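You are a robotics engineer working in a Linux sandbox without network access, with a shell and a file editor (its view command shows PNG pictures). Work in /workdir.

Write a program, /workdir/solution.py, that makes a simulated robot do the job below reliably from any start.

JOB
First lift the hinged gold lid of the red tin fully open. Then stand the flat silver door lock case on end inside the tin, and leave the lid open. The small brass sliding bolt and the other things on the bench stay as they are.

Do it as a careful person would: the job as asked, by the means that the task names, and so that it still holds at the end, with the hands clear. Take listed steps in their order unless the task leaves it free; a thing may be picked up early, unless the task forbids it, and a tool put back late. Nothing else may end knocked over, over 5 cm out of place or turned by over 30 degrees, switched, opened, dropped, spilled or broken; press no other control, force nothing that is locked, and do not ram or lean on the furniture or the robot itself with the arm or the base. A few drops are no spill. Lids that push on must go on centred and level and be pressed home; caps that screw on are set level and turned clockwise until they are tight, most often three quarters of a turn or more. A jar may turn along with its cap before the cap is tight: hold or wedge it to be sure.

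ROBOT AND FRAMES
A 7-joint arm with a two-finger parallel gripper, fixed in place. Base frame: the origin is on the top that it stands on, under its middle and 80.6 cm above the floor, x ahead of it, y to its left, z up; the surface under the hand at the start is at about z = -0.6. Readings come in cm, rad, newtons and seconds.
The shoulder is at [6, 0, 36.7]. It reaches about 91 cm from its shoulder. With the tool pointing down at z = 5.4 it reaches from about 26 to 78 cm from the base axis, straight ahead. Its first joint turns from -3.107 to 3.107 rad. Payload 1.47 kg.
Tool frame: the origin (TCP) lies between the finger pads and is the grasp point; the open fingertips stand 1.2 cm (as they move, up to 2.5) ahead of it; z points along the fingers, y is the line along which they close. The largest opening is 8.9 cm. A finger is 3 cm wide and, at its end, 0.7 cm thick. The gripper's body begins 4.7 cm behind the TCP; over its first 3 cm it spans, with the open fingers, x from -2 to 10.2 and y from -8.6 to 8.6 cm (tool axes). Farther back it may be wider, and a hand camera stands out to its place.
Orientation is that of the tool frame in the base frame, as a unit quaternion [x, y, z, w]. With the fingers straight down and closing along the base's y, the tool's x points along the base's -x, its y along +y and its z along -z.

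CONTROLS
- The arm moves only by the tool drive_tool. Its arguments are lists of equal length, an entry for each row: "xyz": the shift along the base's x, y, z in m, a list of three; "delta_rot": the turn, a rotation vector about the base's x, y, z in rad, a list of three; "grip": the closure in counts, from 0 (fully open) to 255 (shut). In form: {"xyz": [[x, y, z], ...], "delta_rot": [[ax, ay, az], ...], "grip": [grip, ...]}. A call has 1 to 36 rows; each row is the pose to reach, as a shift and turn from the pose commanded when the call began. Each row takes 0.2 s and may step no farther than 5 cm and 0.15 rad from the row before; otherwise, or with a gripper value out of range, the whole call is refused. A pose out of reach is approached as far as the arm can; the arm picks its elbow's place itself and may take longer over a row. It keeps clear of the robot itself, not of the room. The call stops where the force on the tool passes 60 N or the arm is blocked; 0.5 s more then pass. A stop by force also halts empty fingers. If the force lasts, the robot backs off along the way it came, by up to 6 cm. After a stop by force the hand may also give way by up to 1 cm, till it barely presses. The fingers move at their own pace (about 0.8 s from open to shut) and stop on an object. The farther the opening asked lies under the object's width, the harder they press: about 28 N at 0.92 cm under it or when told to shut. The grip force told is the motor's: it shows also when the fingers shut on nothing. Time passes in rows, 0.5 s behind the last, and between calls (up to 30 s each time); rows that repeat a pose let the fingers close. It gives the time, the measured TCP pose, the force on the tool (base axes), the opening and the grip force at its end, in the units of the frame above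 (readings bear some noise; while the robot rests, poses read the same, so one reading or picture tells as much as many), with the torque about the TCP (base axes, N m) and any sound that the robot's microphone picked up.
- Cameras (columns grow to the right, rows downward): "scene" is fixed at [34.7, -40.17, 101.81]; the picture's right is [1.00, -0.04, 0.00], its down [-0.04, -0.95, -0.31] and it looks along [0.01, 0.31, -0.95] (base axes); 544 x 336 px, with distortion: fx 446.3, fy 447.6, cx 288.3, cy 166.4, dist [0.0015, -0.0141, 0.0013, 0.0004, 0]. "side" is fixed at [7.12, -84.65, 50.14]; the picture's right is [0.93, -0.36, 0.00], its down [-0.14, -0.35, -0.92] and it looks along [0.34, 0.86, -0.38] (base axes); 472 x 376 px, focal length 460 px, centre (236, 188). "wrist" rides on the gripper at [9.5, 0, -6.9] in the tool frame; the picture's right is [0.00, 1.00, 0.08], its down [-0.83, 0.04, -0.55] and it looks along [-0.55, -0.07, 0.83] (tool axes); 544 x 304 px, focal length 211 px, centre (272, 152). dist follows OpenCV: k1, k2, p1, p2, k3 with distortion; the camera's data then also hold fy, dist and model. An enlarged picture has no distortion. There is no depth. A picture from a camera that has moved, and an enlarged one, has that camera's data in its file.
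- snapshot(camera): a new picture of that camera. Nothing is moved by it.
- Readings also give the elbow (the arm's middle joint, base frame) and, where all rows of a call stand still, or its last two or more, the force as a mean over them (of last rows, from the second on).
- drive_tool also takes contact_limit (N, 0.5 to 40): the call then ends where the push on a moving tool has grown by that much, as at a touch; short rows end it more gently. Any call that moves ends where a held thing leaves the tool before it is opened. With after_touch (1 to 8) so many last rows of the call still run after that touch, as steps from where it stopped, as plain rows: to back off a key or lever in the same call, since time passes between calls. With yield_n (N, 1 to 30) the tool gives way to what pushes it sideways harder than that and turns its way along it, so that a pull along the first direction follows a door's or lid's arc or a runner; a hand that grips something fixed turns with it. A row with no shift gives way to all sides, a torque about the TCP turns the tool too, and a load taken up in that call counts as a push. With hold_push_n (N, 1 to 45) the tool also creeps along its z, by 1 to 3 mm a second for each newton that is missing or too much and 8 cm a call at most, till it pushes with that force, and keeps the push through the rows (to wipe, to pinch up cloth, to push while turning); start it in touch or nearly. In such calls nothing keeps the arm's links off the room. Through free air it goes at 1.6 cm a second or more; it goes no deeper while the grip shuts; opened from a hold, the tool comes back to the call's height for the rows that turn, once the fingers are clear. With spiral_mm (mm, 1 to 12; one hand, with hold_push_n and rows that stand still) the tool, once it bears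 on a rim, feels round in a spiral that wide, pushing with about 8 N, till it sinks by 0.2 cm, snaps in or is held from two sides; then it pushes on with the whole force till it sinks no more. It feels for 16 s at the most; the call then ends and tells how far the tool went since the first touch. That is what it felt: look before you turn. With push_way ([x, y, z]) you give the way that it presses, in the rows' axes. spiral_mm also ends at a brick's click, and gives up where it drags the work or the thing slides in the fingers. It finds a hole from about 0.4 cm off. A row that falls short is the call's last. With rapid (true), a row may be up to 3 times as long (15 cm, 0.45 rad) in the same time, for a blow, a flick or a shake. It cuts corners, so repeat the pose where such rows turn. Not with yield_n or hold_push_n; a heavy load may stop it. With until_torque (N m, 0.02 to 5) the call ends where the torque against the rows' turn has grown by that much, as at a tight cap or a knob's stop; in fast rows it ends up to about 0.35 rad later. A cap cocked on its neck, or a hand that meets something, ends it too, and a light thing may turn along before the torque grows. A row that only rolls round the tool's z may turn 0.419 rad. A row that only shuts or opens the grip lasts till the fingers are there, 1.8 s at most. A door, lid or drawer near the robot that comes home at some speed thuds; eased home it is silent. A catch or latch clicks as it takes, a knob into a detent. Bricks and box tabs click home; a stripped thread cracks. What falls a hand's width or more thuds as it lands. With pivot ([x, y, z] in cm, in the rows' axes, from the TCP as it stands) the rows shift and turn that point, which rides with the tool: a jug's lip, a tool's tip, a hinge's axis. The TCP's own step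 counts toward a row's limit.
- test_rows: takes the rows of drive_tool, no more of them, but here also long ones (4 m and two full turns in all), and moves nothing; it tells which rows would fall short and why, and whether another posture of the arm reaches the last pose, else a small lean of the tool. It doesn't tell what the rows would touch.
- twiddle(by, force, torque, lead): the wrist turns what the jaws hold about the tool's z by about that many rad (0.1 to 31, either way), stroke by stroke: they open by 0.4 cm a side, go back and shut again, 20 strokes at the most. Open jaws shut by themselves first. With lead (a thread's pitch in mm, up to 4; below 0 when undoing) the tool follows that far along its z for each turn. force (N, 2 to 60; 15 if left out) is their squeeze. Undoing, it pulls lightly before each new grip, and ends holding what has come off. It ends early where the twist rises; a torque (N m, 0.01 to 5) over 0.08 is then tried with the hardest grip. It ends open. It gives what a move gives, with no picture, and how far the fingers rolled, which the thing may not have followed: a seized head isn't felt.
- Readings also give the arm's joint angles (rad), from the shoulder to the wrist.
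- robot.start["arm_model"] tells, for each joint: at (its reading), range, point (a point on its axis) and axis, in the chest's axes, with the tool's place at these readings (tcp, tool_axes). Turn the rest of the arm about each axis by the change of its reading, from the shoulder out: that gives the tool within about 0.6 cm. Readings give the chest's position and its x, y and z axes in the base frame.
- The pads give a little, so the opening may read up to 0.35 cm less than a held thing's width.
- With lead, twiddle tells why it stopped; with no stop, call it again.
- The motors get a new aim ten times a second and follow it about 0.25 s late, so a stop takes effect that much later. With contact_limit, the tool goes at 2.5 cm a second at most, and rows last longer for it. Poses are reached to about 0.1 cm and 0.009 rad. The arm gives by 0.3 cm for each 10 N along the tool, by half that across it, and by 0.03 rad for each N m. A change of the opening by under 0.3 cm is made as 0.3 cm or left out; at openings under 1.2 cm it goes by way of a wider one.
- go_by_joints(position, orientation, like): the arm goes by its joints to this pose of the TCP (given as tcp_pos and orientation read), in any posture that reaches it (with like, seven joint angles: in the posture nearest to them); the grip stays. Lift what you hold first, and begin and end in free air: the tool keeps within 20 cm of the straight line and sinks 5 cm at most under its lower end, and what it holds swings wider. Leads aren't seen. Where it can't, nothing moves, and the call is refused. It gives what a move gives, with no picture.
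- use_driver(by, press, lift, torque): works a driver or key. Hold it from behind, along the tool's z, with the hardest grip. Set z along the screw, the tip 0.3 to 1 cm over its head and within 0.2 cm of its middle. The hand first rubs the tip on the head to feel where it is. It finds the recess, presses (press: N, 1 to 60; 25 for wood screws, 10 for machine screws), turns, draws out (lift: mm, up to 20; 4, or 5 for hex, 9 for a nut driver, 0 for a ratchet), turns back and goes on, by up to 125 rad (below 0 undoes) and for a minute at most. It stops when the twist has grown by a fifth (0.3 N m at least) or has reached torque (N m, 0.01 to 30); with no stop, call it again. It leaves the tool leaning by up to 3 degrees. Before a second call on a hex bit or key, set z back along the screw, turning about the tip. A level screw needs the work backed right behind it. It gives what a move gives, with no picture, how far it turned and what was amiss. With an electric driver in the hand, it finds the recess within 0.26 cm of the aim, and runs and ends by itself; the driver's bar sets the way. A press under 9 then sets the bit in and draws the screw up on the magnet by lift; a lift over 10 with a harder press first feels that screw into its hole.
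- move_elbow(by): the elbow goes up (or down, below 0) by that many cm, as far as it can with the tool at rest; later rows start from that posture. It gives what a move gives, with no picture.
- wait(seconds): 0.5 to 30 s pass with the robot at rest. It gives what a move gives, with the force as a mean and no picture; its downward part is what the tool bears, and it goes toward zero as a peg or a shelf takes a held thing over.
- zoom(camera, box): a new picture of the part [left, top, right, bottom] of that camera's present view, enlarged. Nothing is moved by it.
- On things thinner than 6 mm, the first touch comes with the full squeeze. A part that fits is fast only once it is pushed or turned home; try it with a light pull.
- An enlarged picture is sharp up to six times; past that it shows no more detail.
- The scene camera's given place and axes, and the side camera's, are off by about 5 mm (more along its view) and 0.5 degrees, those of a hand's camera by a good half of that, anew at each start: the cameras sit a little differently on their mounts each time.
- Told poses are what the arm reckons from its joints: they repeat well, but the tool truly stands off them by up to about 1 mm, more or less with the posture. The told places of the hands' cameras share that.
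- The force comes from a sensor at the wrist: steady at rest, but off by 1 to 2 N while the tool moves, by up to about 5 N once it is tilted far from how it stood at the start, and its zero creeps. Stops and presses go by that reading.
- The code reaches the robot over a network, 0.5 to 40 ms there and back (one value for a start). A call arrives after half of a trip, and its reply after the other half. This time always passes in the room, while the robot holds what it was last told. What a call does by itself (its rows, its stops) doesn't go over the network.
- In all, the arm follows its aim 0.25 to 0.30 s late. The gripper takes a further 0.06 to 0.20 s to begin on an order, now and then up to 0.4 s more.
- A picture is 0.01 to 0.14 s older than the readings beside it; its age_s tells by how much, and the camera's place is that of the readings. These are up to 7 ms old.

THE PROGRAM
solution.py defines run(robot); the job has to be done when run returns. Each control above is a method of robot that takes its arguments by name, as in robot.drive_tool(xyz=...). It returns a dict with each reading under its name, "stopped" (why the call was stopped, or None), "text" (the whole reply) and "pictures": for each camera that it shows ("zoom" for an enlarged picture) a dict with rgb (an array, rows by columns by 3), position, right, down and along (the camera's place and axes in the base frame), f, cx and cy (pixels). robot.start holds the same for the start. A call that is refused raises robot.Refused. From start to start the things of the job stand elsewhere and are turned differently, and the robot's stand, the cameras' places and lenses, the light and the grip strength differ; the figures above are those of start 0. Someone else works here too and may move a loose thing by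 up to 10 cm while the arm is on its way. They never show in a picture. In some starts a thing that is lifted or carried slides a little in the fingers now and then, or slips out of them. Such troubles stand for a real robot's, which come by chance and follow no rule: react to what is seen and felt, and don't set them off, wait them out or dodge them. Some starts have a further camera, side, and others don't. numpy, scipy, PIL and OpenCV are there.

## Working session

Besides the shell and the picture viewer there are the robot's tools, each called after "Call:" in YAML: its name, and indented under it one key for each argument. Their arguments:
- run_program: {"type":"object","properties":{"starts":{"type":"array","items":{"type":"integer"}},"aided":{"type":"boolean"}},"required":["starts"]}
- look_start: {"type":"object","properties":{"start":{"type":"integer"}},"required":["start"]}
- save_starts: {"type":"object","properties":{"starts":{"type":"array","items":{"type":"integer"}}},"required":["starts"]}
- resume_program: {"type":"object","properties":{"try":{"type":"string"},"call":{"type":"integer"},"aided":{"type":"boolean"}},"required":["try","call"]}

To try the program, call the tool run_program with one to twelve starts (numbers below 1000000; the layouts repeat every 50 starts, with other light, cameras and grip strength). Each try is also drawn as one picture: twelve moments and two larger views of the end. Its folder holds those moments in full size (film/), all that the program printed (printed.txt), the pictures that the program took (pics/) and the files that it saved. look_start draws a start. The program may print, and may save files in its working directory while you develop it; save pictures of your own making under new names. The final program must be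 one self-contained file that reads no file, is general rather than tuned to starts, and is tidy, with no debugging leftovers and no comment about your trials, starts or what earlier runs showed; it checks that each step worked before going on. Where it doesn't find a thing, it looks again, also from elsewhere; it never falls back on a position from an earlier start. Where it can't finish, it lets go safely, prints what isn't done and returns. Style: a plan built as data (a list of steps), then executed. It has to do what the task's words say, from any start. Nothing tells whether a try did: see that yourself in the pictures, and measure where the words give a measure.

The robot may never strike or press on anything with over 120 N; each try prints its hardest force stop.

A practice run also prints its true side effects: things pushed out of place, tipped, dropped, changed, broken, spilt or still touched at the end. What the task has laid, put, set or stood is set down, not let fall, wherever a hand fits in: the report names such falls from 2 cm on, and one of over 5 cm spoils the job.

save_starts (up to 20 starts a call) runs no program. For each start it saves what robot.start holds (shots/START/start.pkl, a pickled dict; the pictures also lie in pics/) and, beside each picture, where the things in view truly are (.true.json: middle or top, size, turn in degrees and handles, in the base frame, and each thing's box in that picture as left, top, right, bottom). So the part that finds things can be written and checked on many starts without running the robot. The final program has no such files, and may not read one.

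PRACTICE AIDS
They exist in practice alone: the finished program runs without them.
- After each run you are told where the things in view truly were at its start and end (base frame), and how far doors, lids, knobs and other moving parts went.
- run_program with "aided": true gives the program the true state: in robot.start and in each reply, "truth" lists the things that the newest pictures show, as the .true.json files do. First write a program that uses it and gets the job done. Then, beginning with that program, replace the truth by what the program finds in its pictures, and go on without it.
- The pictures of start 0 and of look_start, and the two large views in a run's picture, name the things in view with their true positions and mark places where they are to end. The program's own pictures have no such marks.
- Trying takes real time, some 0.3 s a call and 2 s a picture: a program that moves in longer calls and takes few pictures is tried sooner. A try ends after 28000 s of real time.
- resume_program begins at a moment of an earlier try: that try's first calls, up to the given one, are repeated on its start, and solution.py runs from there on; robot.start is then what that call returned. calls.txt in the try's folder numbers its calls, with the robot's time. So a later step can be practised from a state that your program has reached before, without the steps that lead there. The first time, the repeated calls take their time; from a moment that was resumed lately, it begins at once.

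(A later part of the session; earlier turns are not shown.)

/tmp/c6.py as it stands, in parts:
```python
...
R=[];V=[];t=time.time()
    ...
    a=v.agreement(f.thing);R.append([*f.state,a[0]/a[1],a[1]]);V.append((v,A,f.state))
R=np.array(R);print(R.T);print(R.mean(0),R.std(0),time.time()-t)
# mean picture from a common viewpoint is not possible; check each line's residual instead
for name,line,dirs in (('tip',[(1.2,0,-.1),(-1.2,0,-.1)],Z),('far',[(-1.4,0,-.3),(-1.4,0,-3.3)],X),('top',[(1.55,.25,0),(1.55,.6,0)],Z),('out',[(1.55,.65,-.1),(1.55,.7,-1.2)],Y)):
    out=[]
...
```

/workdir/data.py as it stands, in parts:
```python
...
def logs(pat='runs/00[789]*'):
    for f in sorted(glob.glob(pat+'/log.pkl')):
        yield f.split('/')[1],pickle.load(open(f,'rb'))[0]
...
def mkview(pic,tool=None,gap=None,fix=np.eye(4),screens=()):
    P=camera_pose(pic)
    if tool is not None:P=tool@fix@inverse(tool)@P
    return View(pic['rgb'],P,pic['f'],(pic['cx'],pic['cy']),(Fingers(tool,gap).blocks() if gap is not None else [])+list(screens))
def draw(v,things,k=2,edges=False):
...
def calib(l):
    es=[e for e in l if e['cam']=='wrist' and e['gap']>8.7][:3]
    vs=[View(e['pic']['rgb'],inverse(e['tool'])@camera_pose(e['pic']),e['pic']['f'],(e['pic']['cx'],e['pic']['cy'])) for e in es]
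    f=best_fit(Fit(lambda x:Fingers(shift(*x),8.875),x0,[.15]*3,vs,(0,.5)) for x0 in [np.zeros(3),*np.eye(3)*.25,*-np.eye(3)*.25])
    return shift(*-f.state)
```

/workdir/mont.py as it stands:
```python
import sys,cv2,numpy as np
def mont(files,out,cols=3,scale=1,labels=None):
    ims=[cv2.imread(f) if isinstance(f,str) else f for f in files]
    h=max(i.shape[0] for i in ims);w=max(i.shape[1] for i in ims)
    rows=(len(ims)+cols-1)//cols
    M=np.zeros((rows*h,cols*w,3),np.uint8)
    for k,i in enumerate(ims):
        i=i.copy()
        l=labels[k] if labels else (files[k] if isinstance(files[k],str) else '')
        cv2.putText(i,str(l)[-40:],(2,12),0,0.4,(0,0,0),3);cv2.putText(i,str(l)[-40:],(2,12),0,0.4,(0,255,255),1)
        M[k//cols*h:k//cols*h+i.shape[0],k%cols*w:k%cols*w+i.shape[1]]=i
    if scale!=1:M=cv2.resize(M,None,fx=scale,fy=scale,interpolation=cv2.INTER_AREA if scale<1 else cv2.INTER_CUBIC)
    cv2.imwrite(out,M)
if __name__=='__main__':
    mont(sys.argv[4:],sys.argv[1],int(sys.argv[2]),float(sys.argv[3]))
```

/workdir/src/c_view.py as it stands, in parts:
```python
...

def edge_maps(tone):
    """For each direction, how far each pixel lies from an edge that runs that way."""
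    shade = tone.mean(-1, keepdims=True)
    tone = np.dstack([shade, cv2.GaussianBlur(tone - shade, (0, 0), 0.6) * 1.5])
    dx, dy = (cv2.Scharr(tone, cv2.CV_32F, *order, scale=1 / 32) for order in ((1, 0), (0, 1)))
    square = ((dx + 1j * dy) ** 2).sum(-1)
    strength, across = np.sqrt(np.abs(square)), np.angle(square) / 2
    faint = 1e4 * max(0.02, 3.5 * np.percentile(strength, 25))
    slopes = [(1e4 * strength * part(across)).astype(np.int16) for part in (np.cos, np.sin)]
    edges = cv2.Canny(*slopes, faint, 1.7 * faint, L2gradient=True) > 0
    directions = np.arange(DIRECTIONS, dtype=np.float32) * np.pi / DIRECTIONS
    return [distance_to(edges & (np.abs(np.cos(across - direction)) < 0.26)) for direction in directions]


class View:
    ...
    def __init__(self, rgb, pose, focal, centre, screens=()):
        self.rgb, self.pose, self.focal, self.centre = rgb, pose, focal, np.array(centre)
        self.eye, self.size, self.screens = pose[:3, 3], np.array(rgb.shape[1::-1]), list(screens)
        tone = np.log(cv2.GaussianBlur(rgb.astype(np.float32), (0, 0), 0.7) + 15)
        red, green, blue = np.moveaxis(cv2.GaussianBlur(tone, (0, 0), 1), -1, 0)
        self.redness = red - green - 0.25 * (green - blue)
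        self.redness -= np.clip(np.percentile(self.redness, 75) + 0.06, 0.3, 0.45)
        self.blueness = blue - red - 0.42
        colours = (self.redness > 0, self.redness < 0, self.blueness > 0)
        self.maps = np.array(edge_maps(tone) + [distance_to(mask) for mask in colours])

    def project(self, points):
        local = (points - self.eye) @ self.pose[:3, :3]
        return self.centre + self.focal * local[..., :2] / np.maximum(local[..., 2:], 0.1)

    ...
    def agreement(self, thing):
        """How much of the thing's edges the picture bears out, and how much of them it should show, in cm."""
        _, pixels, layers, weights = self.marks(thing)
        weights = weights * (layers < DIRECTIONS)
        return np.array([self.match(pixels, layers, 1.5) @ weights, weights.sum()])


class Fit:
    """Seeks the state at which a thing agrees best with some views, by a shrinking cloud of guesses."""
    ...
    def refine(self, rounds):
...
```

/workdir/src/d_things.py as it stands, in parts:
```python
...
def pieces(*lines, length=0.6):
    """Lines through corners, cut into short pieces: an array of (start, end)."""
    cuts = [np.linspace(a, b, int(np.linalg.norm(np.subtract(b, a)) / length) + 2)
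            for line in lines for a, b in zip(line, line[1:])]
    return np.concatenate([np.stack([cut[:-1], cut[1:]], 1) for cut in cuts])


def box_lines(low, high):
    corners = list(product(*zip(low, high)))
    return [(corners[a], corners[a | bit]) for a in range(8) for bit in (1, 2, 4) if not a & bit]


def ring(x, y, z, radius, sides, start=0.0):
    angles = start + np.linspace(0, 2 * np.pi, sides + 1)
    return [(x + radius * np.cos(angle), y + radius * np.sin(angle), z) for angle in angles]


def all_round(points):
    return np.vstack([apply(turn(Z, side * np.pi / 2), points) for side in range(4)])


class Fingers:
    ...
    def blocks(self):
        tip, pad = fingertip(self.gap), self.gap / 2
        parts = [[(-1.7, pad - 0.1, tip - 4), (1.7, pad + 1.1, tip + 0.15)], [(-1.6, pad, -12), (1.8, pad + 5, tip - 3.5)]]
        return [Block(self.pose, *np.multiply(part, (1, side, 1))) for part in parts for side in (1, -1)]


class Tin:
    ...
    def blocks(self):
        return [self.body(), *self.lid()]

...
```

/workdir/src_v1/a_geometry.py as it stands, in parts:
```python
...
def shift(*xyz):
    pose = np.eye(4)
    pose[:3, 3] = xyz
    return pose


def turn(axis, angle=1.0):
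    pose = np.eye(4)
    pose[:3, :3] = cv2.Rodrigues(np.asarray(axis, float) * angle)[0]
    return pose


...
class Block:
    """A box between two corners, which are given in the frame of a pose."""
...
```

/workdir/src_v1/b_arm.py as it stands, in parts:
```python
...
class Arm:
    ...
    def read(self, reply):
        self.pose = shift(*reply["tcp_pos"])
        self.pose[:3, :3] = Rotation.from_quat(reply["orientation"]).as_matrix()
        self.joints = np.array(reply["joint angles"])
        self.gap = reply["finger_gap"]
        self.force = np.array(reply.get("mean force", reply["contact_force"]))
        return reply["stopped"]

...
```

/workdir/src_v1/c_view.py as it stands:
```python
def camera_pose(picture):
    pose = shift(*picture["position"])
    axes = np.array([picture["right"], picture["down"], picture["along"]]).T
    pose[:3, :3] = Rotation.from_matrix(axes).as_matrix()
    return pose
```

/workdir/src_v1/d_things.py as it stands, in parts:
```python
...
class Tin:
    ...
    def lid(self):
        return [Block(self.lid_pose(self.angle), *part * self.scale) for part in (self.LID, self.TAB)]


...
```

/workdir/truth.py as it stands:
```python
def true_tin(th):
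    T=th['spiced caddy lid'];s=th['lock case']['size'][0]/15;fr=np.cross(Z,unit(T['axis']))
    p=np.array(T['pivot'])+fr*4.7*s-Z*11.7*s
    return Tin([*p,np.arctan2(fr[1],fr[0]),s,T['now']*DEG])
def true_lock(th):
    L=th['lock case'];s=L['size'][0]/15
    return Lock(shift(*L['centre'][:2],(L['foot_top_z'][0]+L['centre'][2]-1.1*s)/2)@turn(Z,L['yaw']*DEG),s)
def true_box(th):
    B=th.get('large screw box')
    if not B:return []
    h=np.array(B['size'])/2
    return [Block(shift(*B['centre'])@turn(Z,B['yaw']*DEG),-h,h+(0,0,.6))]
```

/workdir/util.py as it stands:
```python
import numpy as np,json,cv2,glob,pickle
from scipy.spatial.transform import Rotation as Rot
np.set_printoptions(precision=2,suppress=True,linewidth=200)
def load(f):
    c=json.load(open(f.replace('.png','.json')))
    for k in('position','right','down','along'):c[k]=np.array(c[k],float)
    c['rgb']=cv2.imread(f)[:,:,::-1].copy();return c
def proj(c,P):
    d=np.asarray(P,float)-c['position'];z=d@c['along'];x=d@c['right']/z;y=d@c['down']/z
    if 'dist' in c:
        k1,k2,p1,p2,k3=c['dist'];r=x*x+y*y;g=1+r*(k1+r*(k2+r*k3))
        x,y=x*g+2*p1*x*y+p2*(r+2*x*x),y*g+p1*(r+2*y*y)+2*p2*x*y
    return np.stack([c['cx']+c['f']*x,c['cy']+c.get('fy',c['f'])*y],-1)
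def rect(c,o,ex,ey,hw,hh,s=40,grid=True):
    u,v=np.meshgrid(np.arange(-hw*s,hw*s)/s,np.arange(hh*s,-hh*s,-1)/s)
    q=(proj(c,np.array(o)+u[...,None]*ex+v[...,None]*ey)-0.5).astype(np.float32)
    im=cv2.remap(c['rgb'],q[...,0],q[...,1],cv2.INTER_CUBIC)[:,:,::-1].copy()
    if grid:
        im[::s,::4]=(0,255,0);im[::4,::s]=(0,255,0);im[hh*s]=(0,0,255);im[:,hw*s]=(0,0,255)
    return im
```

View /tmp/m.png

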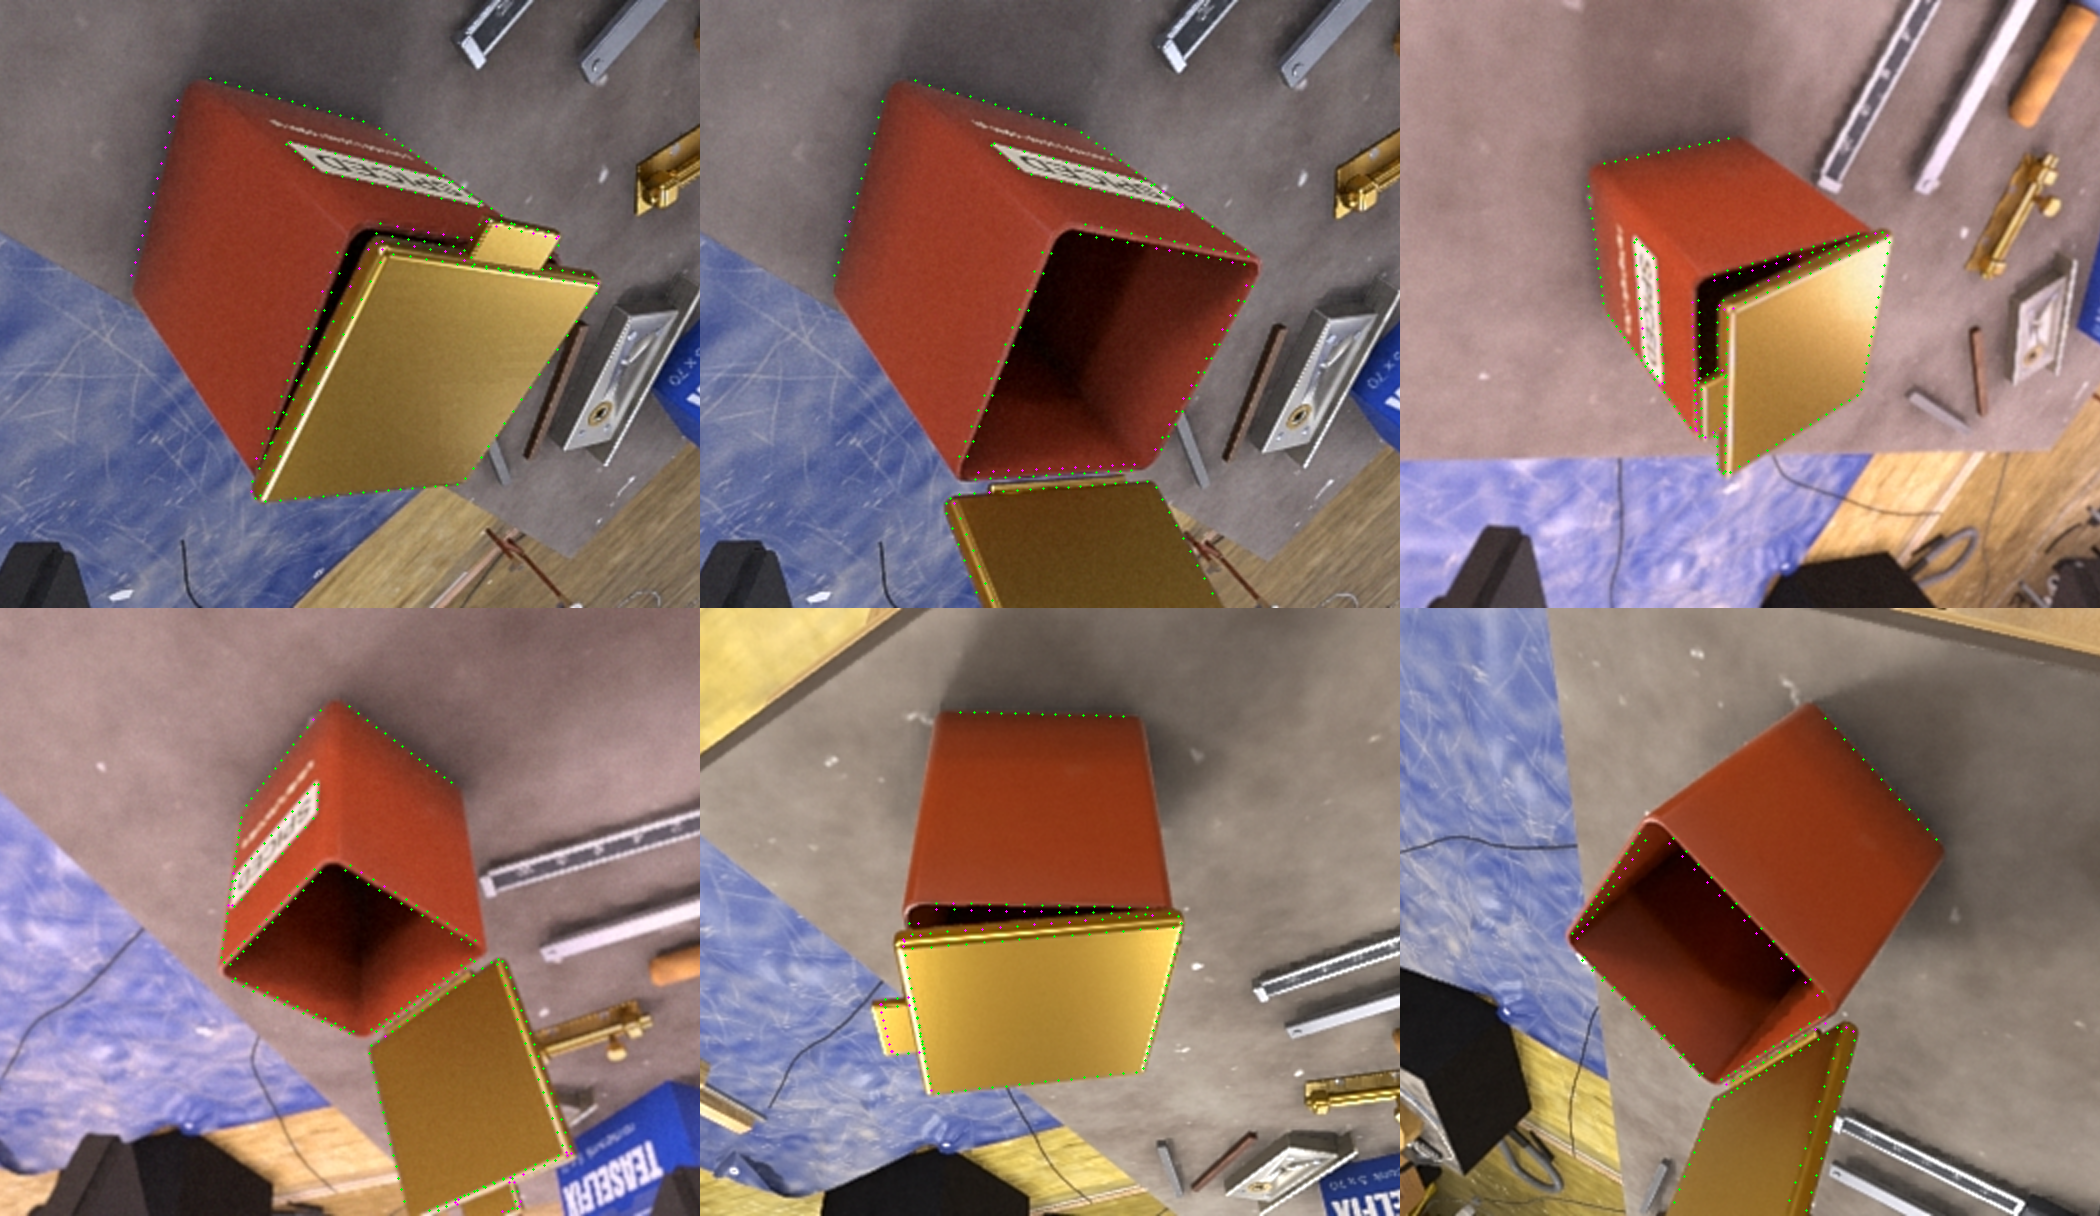

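```bash
cd /workdir && cat > /tmp/c8.py <<'EOF'
exec(open('data.py').read())
G=dict(half=4.5,inner=4.3,h=11.5,foot=0.,corner=4.3,ly=3.55,lz0=5.75,lz1=8.1,lx0=.2,lx1=9.2,lw=4.5,l0=0.,l1=.6,tx=10.4,tw=1.5,t0=.15,t1=.5)
def mk(G):
    g=type('g',(),G)
    class T(Tin):
        HALF=g.half;HEIGHT=g.h
        LID=np.array([(g.lx0,-g.lw,g.l0),(g.lx1,g.lw,g.l1)]);TAB=np.array([(g.lx1,-g.tw,g.t0),(g.tx,g.tw,g.t1)])
        CORNERS=all_round([(g.half,-3.95,0),(g.half,3.95,0),(g.corner,g.corner,0)])
        BODY_EDGES=np.vstack([all_round(pieces(*[[(x,-3.8,z),(x,3.8,z)] for x,z in((g.half,g.foot),(g.half,g.h),(g.inner,g.h))])),pieces([(g.half,-g.ly,g.lz0),(g.half,g.ly,g.lz0),(g.half,g.ly,g.lz1),(g.half,-g.ly,g.lz1),(g.half,-g.ly,g.lz0)])])
        LID_EDGES=pieces(*box_lines(*LID),*box_lines(*TAB))
        def screens(s):return [Block(s.pose@turn(Z,a),*np.array([(-s.HALF,-3.85,-.5),(s.HALF,3.85,s.HEIGHT)])*s.scale) for a in(0,np.pi/2)]+s.lid()
    return T
D=[]
for n,l in logs(sys.argv[1]):
    if len(l)<10:continue
    fix=calib(l)
    for e in l:
        if e['tag'] in('tin','near'):D.append([mkview(e['pic'],e['tool'],e['gap'],fix),true_tin(e['th']).state,None])
def total(G):
    T=mk(G);return np.mean([np.divide(*v.agreement(T(x))) for v,_,x in D])
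for it in range(4):
    T=mk(G)
    for d in D:
        v,x,_=d;B=lambda u:np.r_[x[:3]+v.pose[:3,:3]@u[:3],x[3]+u[3],x[4:]]
        d[2]=B(Fit(lambda u:T(B(u)),np.zeros(4),[.15,.15,.08,.005],[v]).refine(5).state)
    print(total(G),np.mean([(d[2]-d[1])[:3]@d[0].pose[:3,:3] for d in D],0),np.mean([(d[2]-d[1])[:3] for d in D],0))
    for k in G:
        ds=np.linspace(-.15,.15,7)*(1 if it<2 else .4);sc=ndimage.gaussian_filter1d([total({**G,k:G[k]+d}) for d in ds],.6);G[k]=round(float(G[k]+ds[np.argmax(sc)]),3)
    print(G)
EOF
python /tmp/c8.py 'runs/00[89]*'
```

```text
0.7848890419419772 [0.01 0.08 0.07] [ 0.02 -0.01  0.02]
{'half': 4.35, 'inner': 4.3, 'h': 11.5, 'foot': -0.05, 'corner': 4.3, 'ly': 3.55, 'lz0': 5.6, 'lz1': 7.95, 'lx0': 0.2, 'lx1': 9.2, 'lw': 4.5, 'l0': -0.05, 'l1': 0.6, 'tx': 10.4, 'tw': 1.5, 't0': 0.15, 't1': 0.5}
0.8226921812661433 [0.01 0.09 0.01] [-0.01  0.    0.06]
{'half': 4.35, 'inner': 4.3, 'h': 11.5, 'foot': -0.0, 'corner': 4.3, 'ly': 3.55, 'lz0': 5.5, 'lz1': 7.95, 'lx0': 0.2, 'lx1': 9.2, 'lw': 4.5, 'l0': -0.05, 'l1': 0.6, 'tx': 10.4, 'tw': 1.5, 't0': 0.15, 't1': 0.5}
0.8252599124901143 [0.01 0.08 0.01] [-0.01 -0.    0.05]
{'half': 4.35, 'inner': 4.3, 'h': 11.5, 'foot': 0.0, 'corner': 4.3, 'ly': 3.57, 'lz0': 5.46, 'lz1': 7.95, 'lx0': 0.2, 'lx1': 9.2, 'lw': 4.5, 'l0': -0.05, 'l1': 0.6, 'tx': 10.4, 'tw': 1.5, 't0': 0.17, 't1': 0.5}
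0.8265524768418656 [0.01 0.08 0.01] [-0.01 -0.01  0.05]
{'half': 4.35, 'inner': 4.3, 'h': 11.5, 'foot': 0.0, 'corner': 4.3, 'ly': 3.59, 'lz0': 5.46, 'lz1': 7.95, 'lx0': 0.2, 'lx1': 9.2, 'lw': 4.5, 'l0': -0.05, 'l1': 0.6, 'tx': 10.4, 'tw': 1.5, 't0': 0.17, 't1': 0.5}
```

```bash
cd /workdir && sed -i 's/G=dict(half=4.5,inner=4.3,h=11.5,foot=0.,/G=dict(half=4.45,inner=4.35,h=11.5,foot=4.4,/; s/((g.half,g.foot),(g.half,g.h),(g.inner,g.h))/((g.foot,0),(g.inner,g.h))/; s/(-s.HALF,-3.85,-.5),(s.HALF,3.85,s.HEIGHT)/(-4.2,-3.85,-.5),(4.2,3.85,s.HEIGHT)/' /tmp/c8.py && python /tmp/c8.py 'runs/00[89]*' | tail -2
cat > /tmp/c9.py <<'EOF'
exec(open('data.py').read())
G=dict(bx=5.4,by=-2.62,b0=0.,b1=1.45,p0=2.37,p1=2.62,px=7.5,pz0=0.,pz=2.2,lx0=1.45,lx1=3.55,ly=3.8,lz0=.3,lz1=1.3,rx=2.5,ry=-.7,sq=.58,r1=1.05,r0=.72,kx=-1.68,kr=.52,ke=-3.3,kw=.15,sx=4.,sy0=1.1,sy1=-1.6,sr=.37,fz=0.)
def mk(G):
    g=type('g',(),G)
    class T(Lock):
        BODY=np.array([(-g.bx,g.by,g.b0),(g.bx,g.p0,g.b1)]);PLATE=np.array([(-g.px,g.p0,g.pz0),(g.px,g.p1,g.pz)]);LATCH=np.array([(g.lx0,g.p1,g.lz0),(g.lx1,g.ly,g.lz1)])
        HOLES=pieces(ring(g.rx,g.ry,0,g.sq,4,np.pi/4),ring(g.kx,g.ry,0,g.kr,6),[(-2.1,g.ry+g.kw,0),(g.ke,g.ry+g.kw,0),(g.ke,g.ry-g.kw,0),(-2.1,g.ry-g.kw,0)],length=.3)
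        FITTINGS=pieces(ring(g.rx,g.ry,g.fz,g.r1,16),ring(g.rx,g.ry,g.fz,g.r0,12),*[ring(x,y,g.fz,g.sr,6) for x in(-g.sx,g.sx) for y in(g.sy0,g.sy1)])
        EDGES=np.vstack([pieces(*box_lines(*BODY),*box_lines(*PLATE),*box_lines(*LATCH)),np.vstack([HOLES,FITTINGS])+BODY[1]*Z])
    return T
D=[]
for n,l in logs(sys.argv[1]):
    if len(l)<10:continue
    fix=calib(l)
    for e in l:
        if e['tag'] in('lock','hover','low'):L=true_lock(e['th']);D.append([mkview(e['pic'],e['tool'],e['gap'],fix,true_tin(e['th']).blocks()+true_box(e['th'])),L.pose,L.scale,None])
def total(G):
    T=mk(G);return np.mean([np.divide(*v.agreement(T(x,s))) for v,_,s,x in D])
for it in range(4):
    T=mk(G)
    for d in D:
        v,x,s,_=d;B=lambda u:shift(*v.pose[:3,:3]@u[:3])@x@turn(Z,u[3])
        d[3]=B(Fit(lambda u:T(B(u),s),np.zeros(4),[.12,.12,.08,.008],[v]).refine(5).state)
    print(total(G),np.mean([(d[3]-d[1])[:3,3]@d[0].pose[:3,:3] for d in D],0),np.mean([(d[3]-d[1])[:3,3]@d[1][:3,:3] for d in D],0))
    for k in G:
        ds=np.linspace(-.12,.12,7)*(1 if it<2 else .4);sc=ndimage.gaussian_filter1d([total({**G,k:G[k]+d}) for d in ds],.6);G[k]=round(float(G[k]+ds[np.argmax(sc)]),3)
print(G)
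ims=[]
for v,_,s,x in D[:18]:
    c=(v.project(x[:3,3])*3).astype(int);im=cv2.copyMakeBorder(draw(v,[T(x,s)],3),300,300,300,300,0);ims.append(im[c[1]+40:c[1]+560,c[0]+60:c[0]+540])
mont([ims[i] for i in(0,1,2,5,6,7,8,12)],'/tmp/m.png',4,1)
EOF
python /tmp/c9.py 'runs/00[89]*'
```

```text
0.8179740184713967 [0.01 0.09 0.01] [-0.   -0.01  0.05]
{'half': 4.45, 'inner': 4.3, 'h': 11.5, 'foot': 4.35, 'corner': 4.3, 'ly': 3.55, 'lz0': 5.65, 'lz1': 8.1, 'lx0': 0.2, 'lx1': 9.2, 'lw': 4.5, 'l0': 0.0, 'l1': 0.6, 'tx': 10.4, 'tw': 1.5, 't0': 0.15, 't1': 0.5}
0.7637476884766586 [-0.01  0.11 -0.02] [-0.1   0.02  0.01]
0.8389251498147716 [-0.    0.1  -0.01] [-0.09  0.01  0.  ]
0.8398897321318194 [-0.    0.1  -0.01] [-0.09  0.01  0.  ]
0.8415469046382489 [-0.    0.1  -0.01] [-0.09  0.01  0.  ]
{'bx': 5.48, 'by': -2.58, 'b0': 0.176, 'b1': 1.45, 'p0': 2.33, 'p1': 2.62, 'px': 7.5, 'pz0': 0.136, 'pz': 2.2, 'lx0': 1.57, 'lx1': 3.686, 'ly': 3.84, 'lz0': 0.62, 'lz1': 1.26, 'rx': 2.452, 'ry': -0.7, 'sq': 0.42, 'r1': 0.834, 'r0': 0.624, 'kx': -1.76, 'kr': 0.4, 'ke': -3.26, 'kw': 0.11, 'sx': 3.832, 'sy0': 0.884, 'sy1': -1.648, 'sr': 0.098, 'fz': -0.336}
```

View /tmp/m.png

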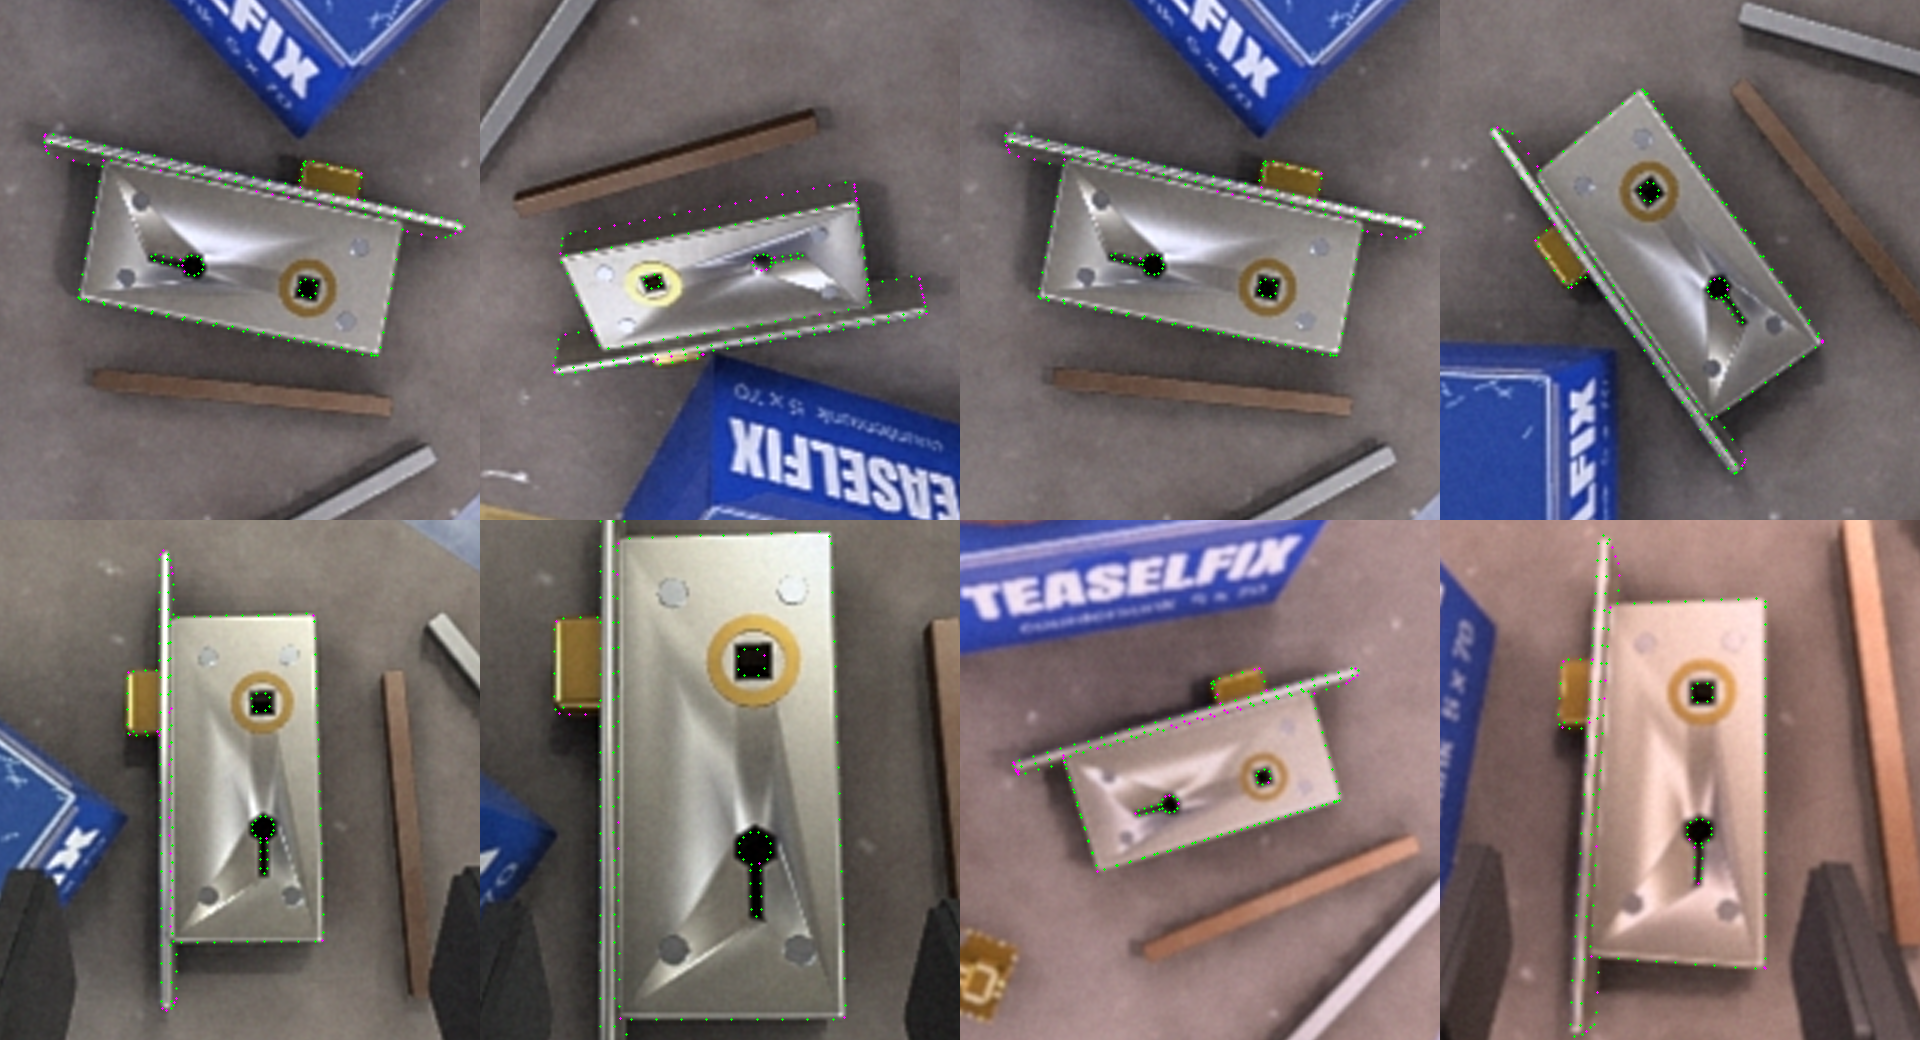

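```bash
cd /workdir && python - <<'EOF'
s=open('src/c_view.py').read()
a=s.index("def edge_maps");b=s.index("    faint = 1e4")
s=s[:a]+'''def edge_maps(light):
    """For each direction, how far each pixel lies from an edge that runs that way."""
    shade = light.mean(-1, keepdims=True)
    layers = np.dstack([shade, cv2.GaussianBlur(light - shade, (0, 0), 0.6) * 1.5])
    dx, dy = (cv2.Scharr(layers, cv2.CV_32F, *order, scale=1 / 32) for order in ((1, 0), (0, 1)))
    square = ((dx + 1j * dy) ** 2).sum(-1)
    strength, across = np.sqrt(np.abs(square)) / cv2.GaussianBlur(shade, (0, 0), 4), np.angle(square) / 2
'''+s[b:]
s=s.replace("tone = np.log(cv2.GaussianBlur(rgb.astype(np.float32), (0, 0), 0.7) + 15)","light = cv2.GaussianBlur(rgb.astype(np.float32), (0, 0), 0.7) + 15")
s=s.replace("np.moveaxis(cv2.GaussianBlur(tone, (0, 0), 1), -1, 0)","np.moveaxis(np.log(cv2.GaussianBlur(light, (0, 0), 1)), -1, 0)").replace("edge_maps(tone)","edge_maps(light)")
open('src/c_view.py','w').write(s)
s=open('/tmp/c9.py').read()
s=s.replace("    for k in G:\n","    for k in list(G)[:-1]:\n").replace("L.pose,L.scale,None])","L.pose,L.scale,None]);N.append((n,e['tag']))").replace("D=[]","D=[];N=[]")
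s=s[:s.index("ims=[]")]+'''for k in sorted(set(N)):print(k,np.mean([(d[3]-d[1])[:3,3]@d[0].pose[:3,:3] for d,m in zip(D,N) if m==k],0))
'''
open('/tmp/c9.py','w').write(s)
s=open('/tmp/c6.py').read()
s=s.replace("print(R.T);","").replace("(1.2,0,-.1),(-1.2,0,-.1)","(1.2,0,-.18),(-1.2,0,-.18)").replace("(-1.4,0,-.3),(-1.4,0,-3.3)","(-1.5,0,-.3),(-1.5,0,-3.3)").replace("(1.55,.25,0),(1.55,.6,0)","(1.5,.25,-.27),(1.5,.6,-.27)").replace("(1.55,.65,-.1),(1.55,.7,-1.2)","(1.5,.65,-.3),(1.5,.7,-1.2)")
open('/tmp/c6.py','w').write(s)
EOF
python /tmp/c6.py; python /tmp/c9.py 'runs/00[89]*';python /tmp/c8.py 'runs/00[89]*' | tail -2
```

```text
[-0.02  0.01  0.01  0.92 13.38] [0.18 0.17 0.28 0.03 1.3 ] 3.5641491413116455
tip [-0.02  0.    0.04]
far [-0.04 -0.01  0.03]
top [-0.03  0.    0.06]
out [-0.01  0.01  0.03]
0.7657878184675594 [-0.01  0.12 -0.01] [-0.11  0.02  0.  ]
0.8088509855699363 [-0.    0.1   0.03] [-0.09  0.01 -0.03]
0.8204905649665988 [-0.    0.11  0.02] [-0.09  0.01 -0.03]
0.8298873160656417 [-0.    0.1   0.02] [-0.09  0.01 -0.03]
{'bx': 5.48, 'by': -2.58, 'b0': 0.12, 'b1': 1.45, 'p0': 2.37, 'p1': 2.62, 'px': 7.5, 'pz0': 0.04, 'pz': 2.16, 'lx0': 1.618, 'lx1': 3.67, 'ly': 3.84, 'lz0': 0.572, 'lz1': 1.3, 'rx': 2.484, 'ry': -0.716, 'sq': 0.54, 'r1': 1.074, 'r0': 0.432, 'kx': -1.744, 'kr': 0.456, 'ke': -3.284, 'kw': 0.15, 'sx': 3.904, 'sy0': 1.004, 'sy1': -1.496, 'sr': 0.034, 'fz': 0.0}
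('008_start10', 'hover') [-0.09 -0.   -0.03]
('008_start10', 'lock') [-0.07 -0.01  0.02]
('008_start10', 'low') [-0.08  0.05 -0.  ]
('009_start0', 'hover') [0.12 0.1  0.08]
('009_start0', 'lock') [0.06 0.08 0.  ]
('009_start0', 'low') [0.12 0.14 0.12]
('009_start24', 'hover') [0.02 0.16 0.01]
('009_start24', 'lock') [0.02 0.18 0.06]
('009_start24', 'low') [0.02 0.11 0.13]
('009_start27', 'hover') [0.06 0.18 0.03]
('009_start27', 'lock') [ 0.13  0.16 -0.03]
('009_start27', 'low') [0.04 0.16 0.1 ]
('009_start28', 'hover') [-0.05  0.14 -0.03]
('009_start28', 'lock') [-0.11  0.03  0.  ]
('009_start28', 'low') [-0.07  0.13  0.09]
('009_start3', 'hover') [-0.01  0.17  0.08]
('009_start3', 'lock') [0.04 0.06 0.08]
('009_start3', 'low') [0.02 0.21 0.09]
('009_start37', 'hover') [-0.07  0.1  -0.05]
('009_start37', 'lock') [-0.03  0.13 -0.05]
('009_start37', 'low') [-0.07  0.1  -0.04]
0.8410452298054355 [-0.    0.1  -0.01] [-0.02 -0.    0.07]
{'half': 4.45, 'inner': 4.33, 'h': 11.52, 'foot': 4.35, 'corner': 4.3, 'ly': 3.4, 'lz0': 5.68, 'lz1': 8.05, 'lx0': 0.2, 'lx1': 9.2, 'lw': 4.5, 'l0': -0.07, 'l1': 0.6, 'tx': 10.4, 'tw': 1.5, 't0': 0.2, 't1': 0.48}
```

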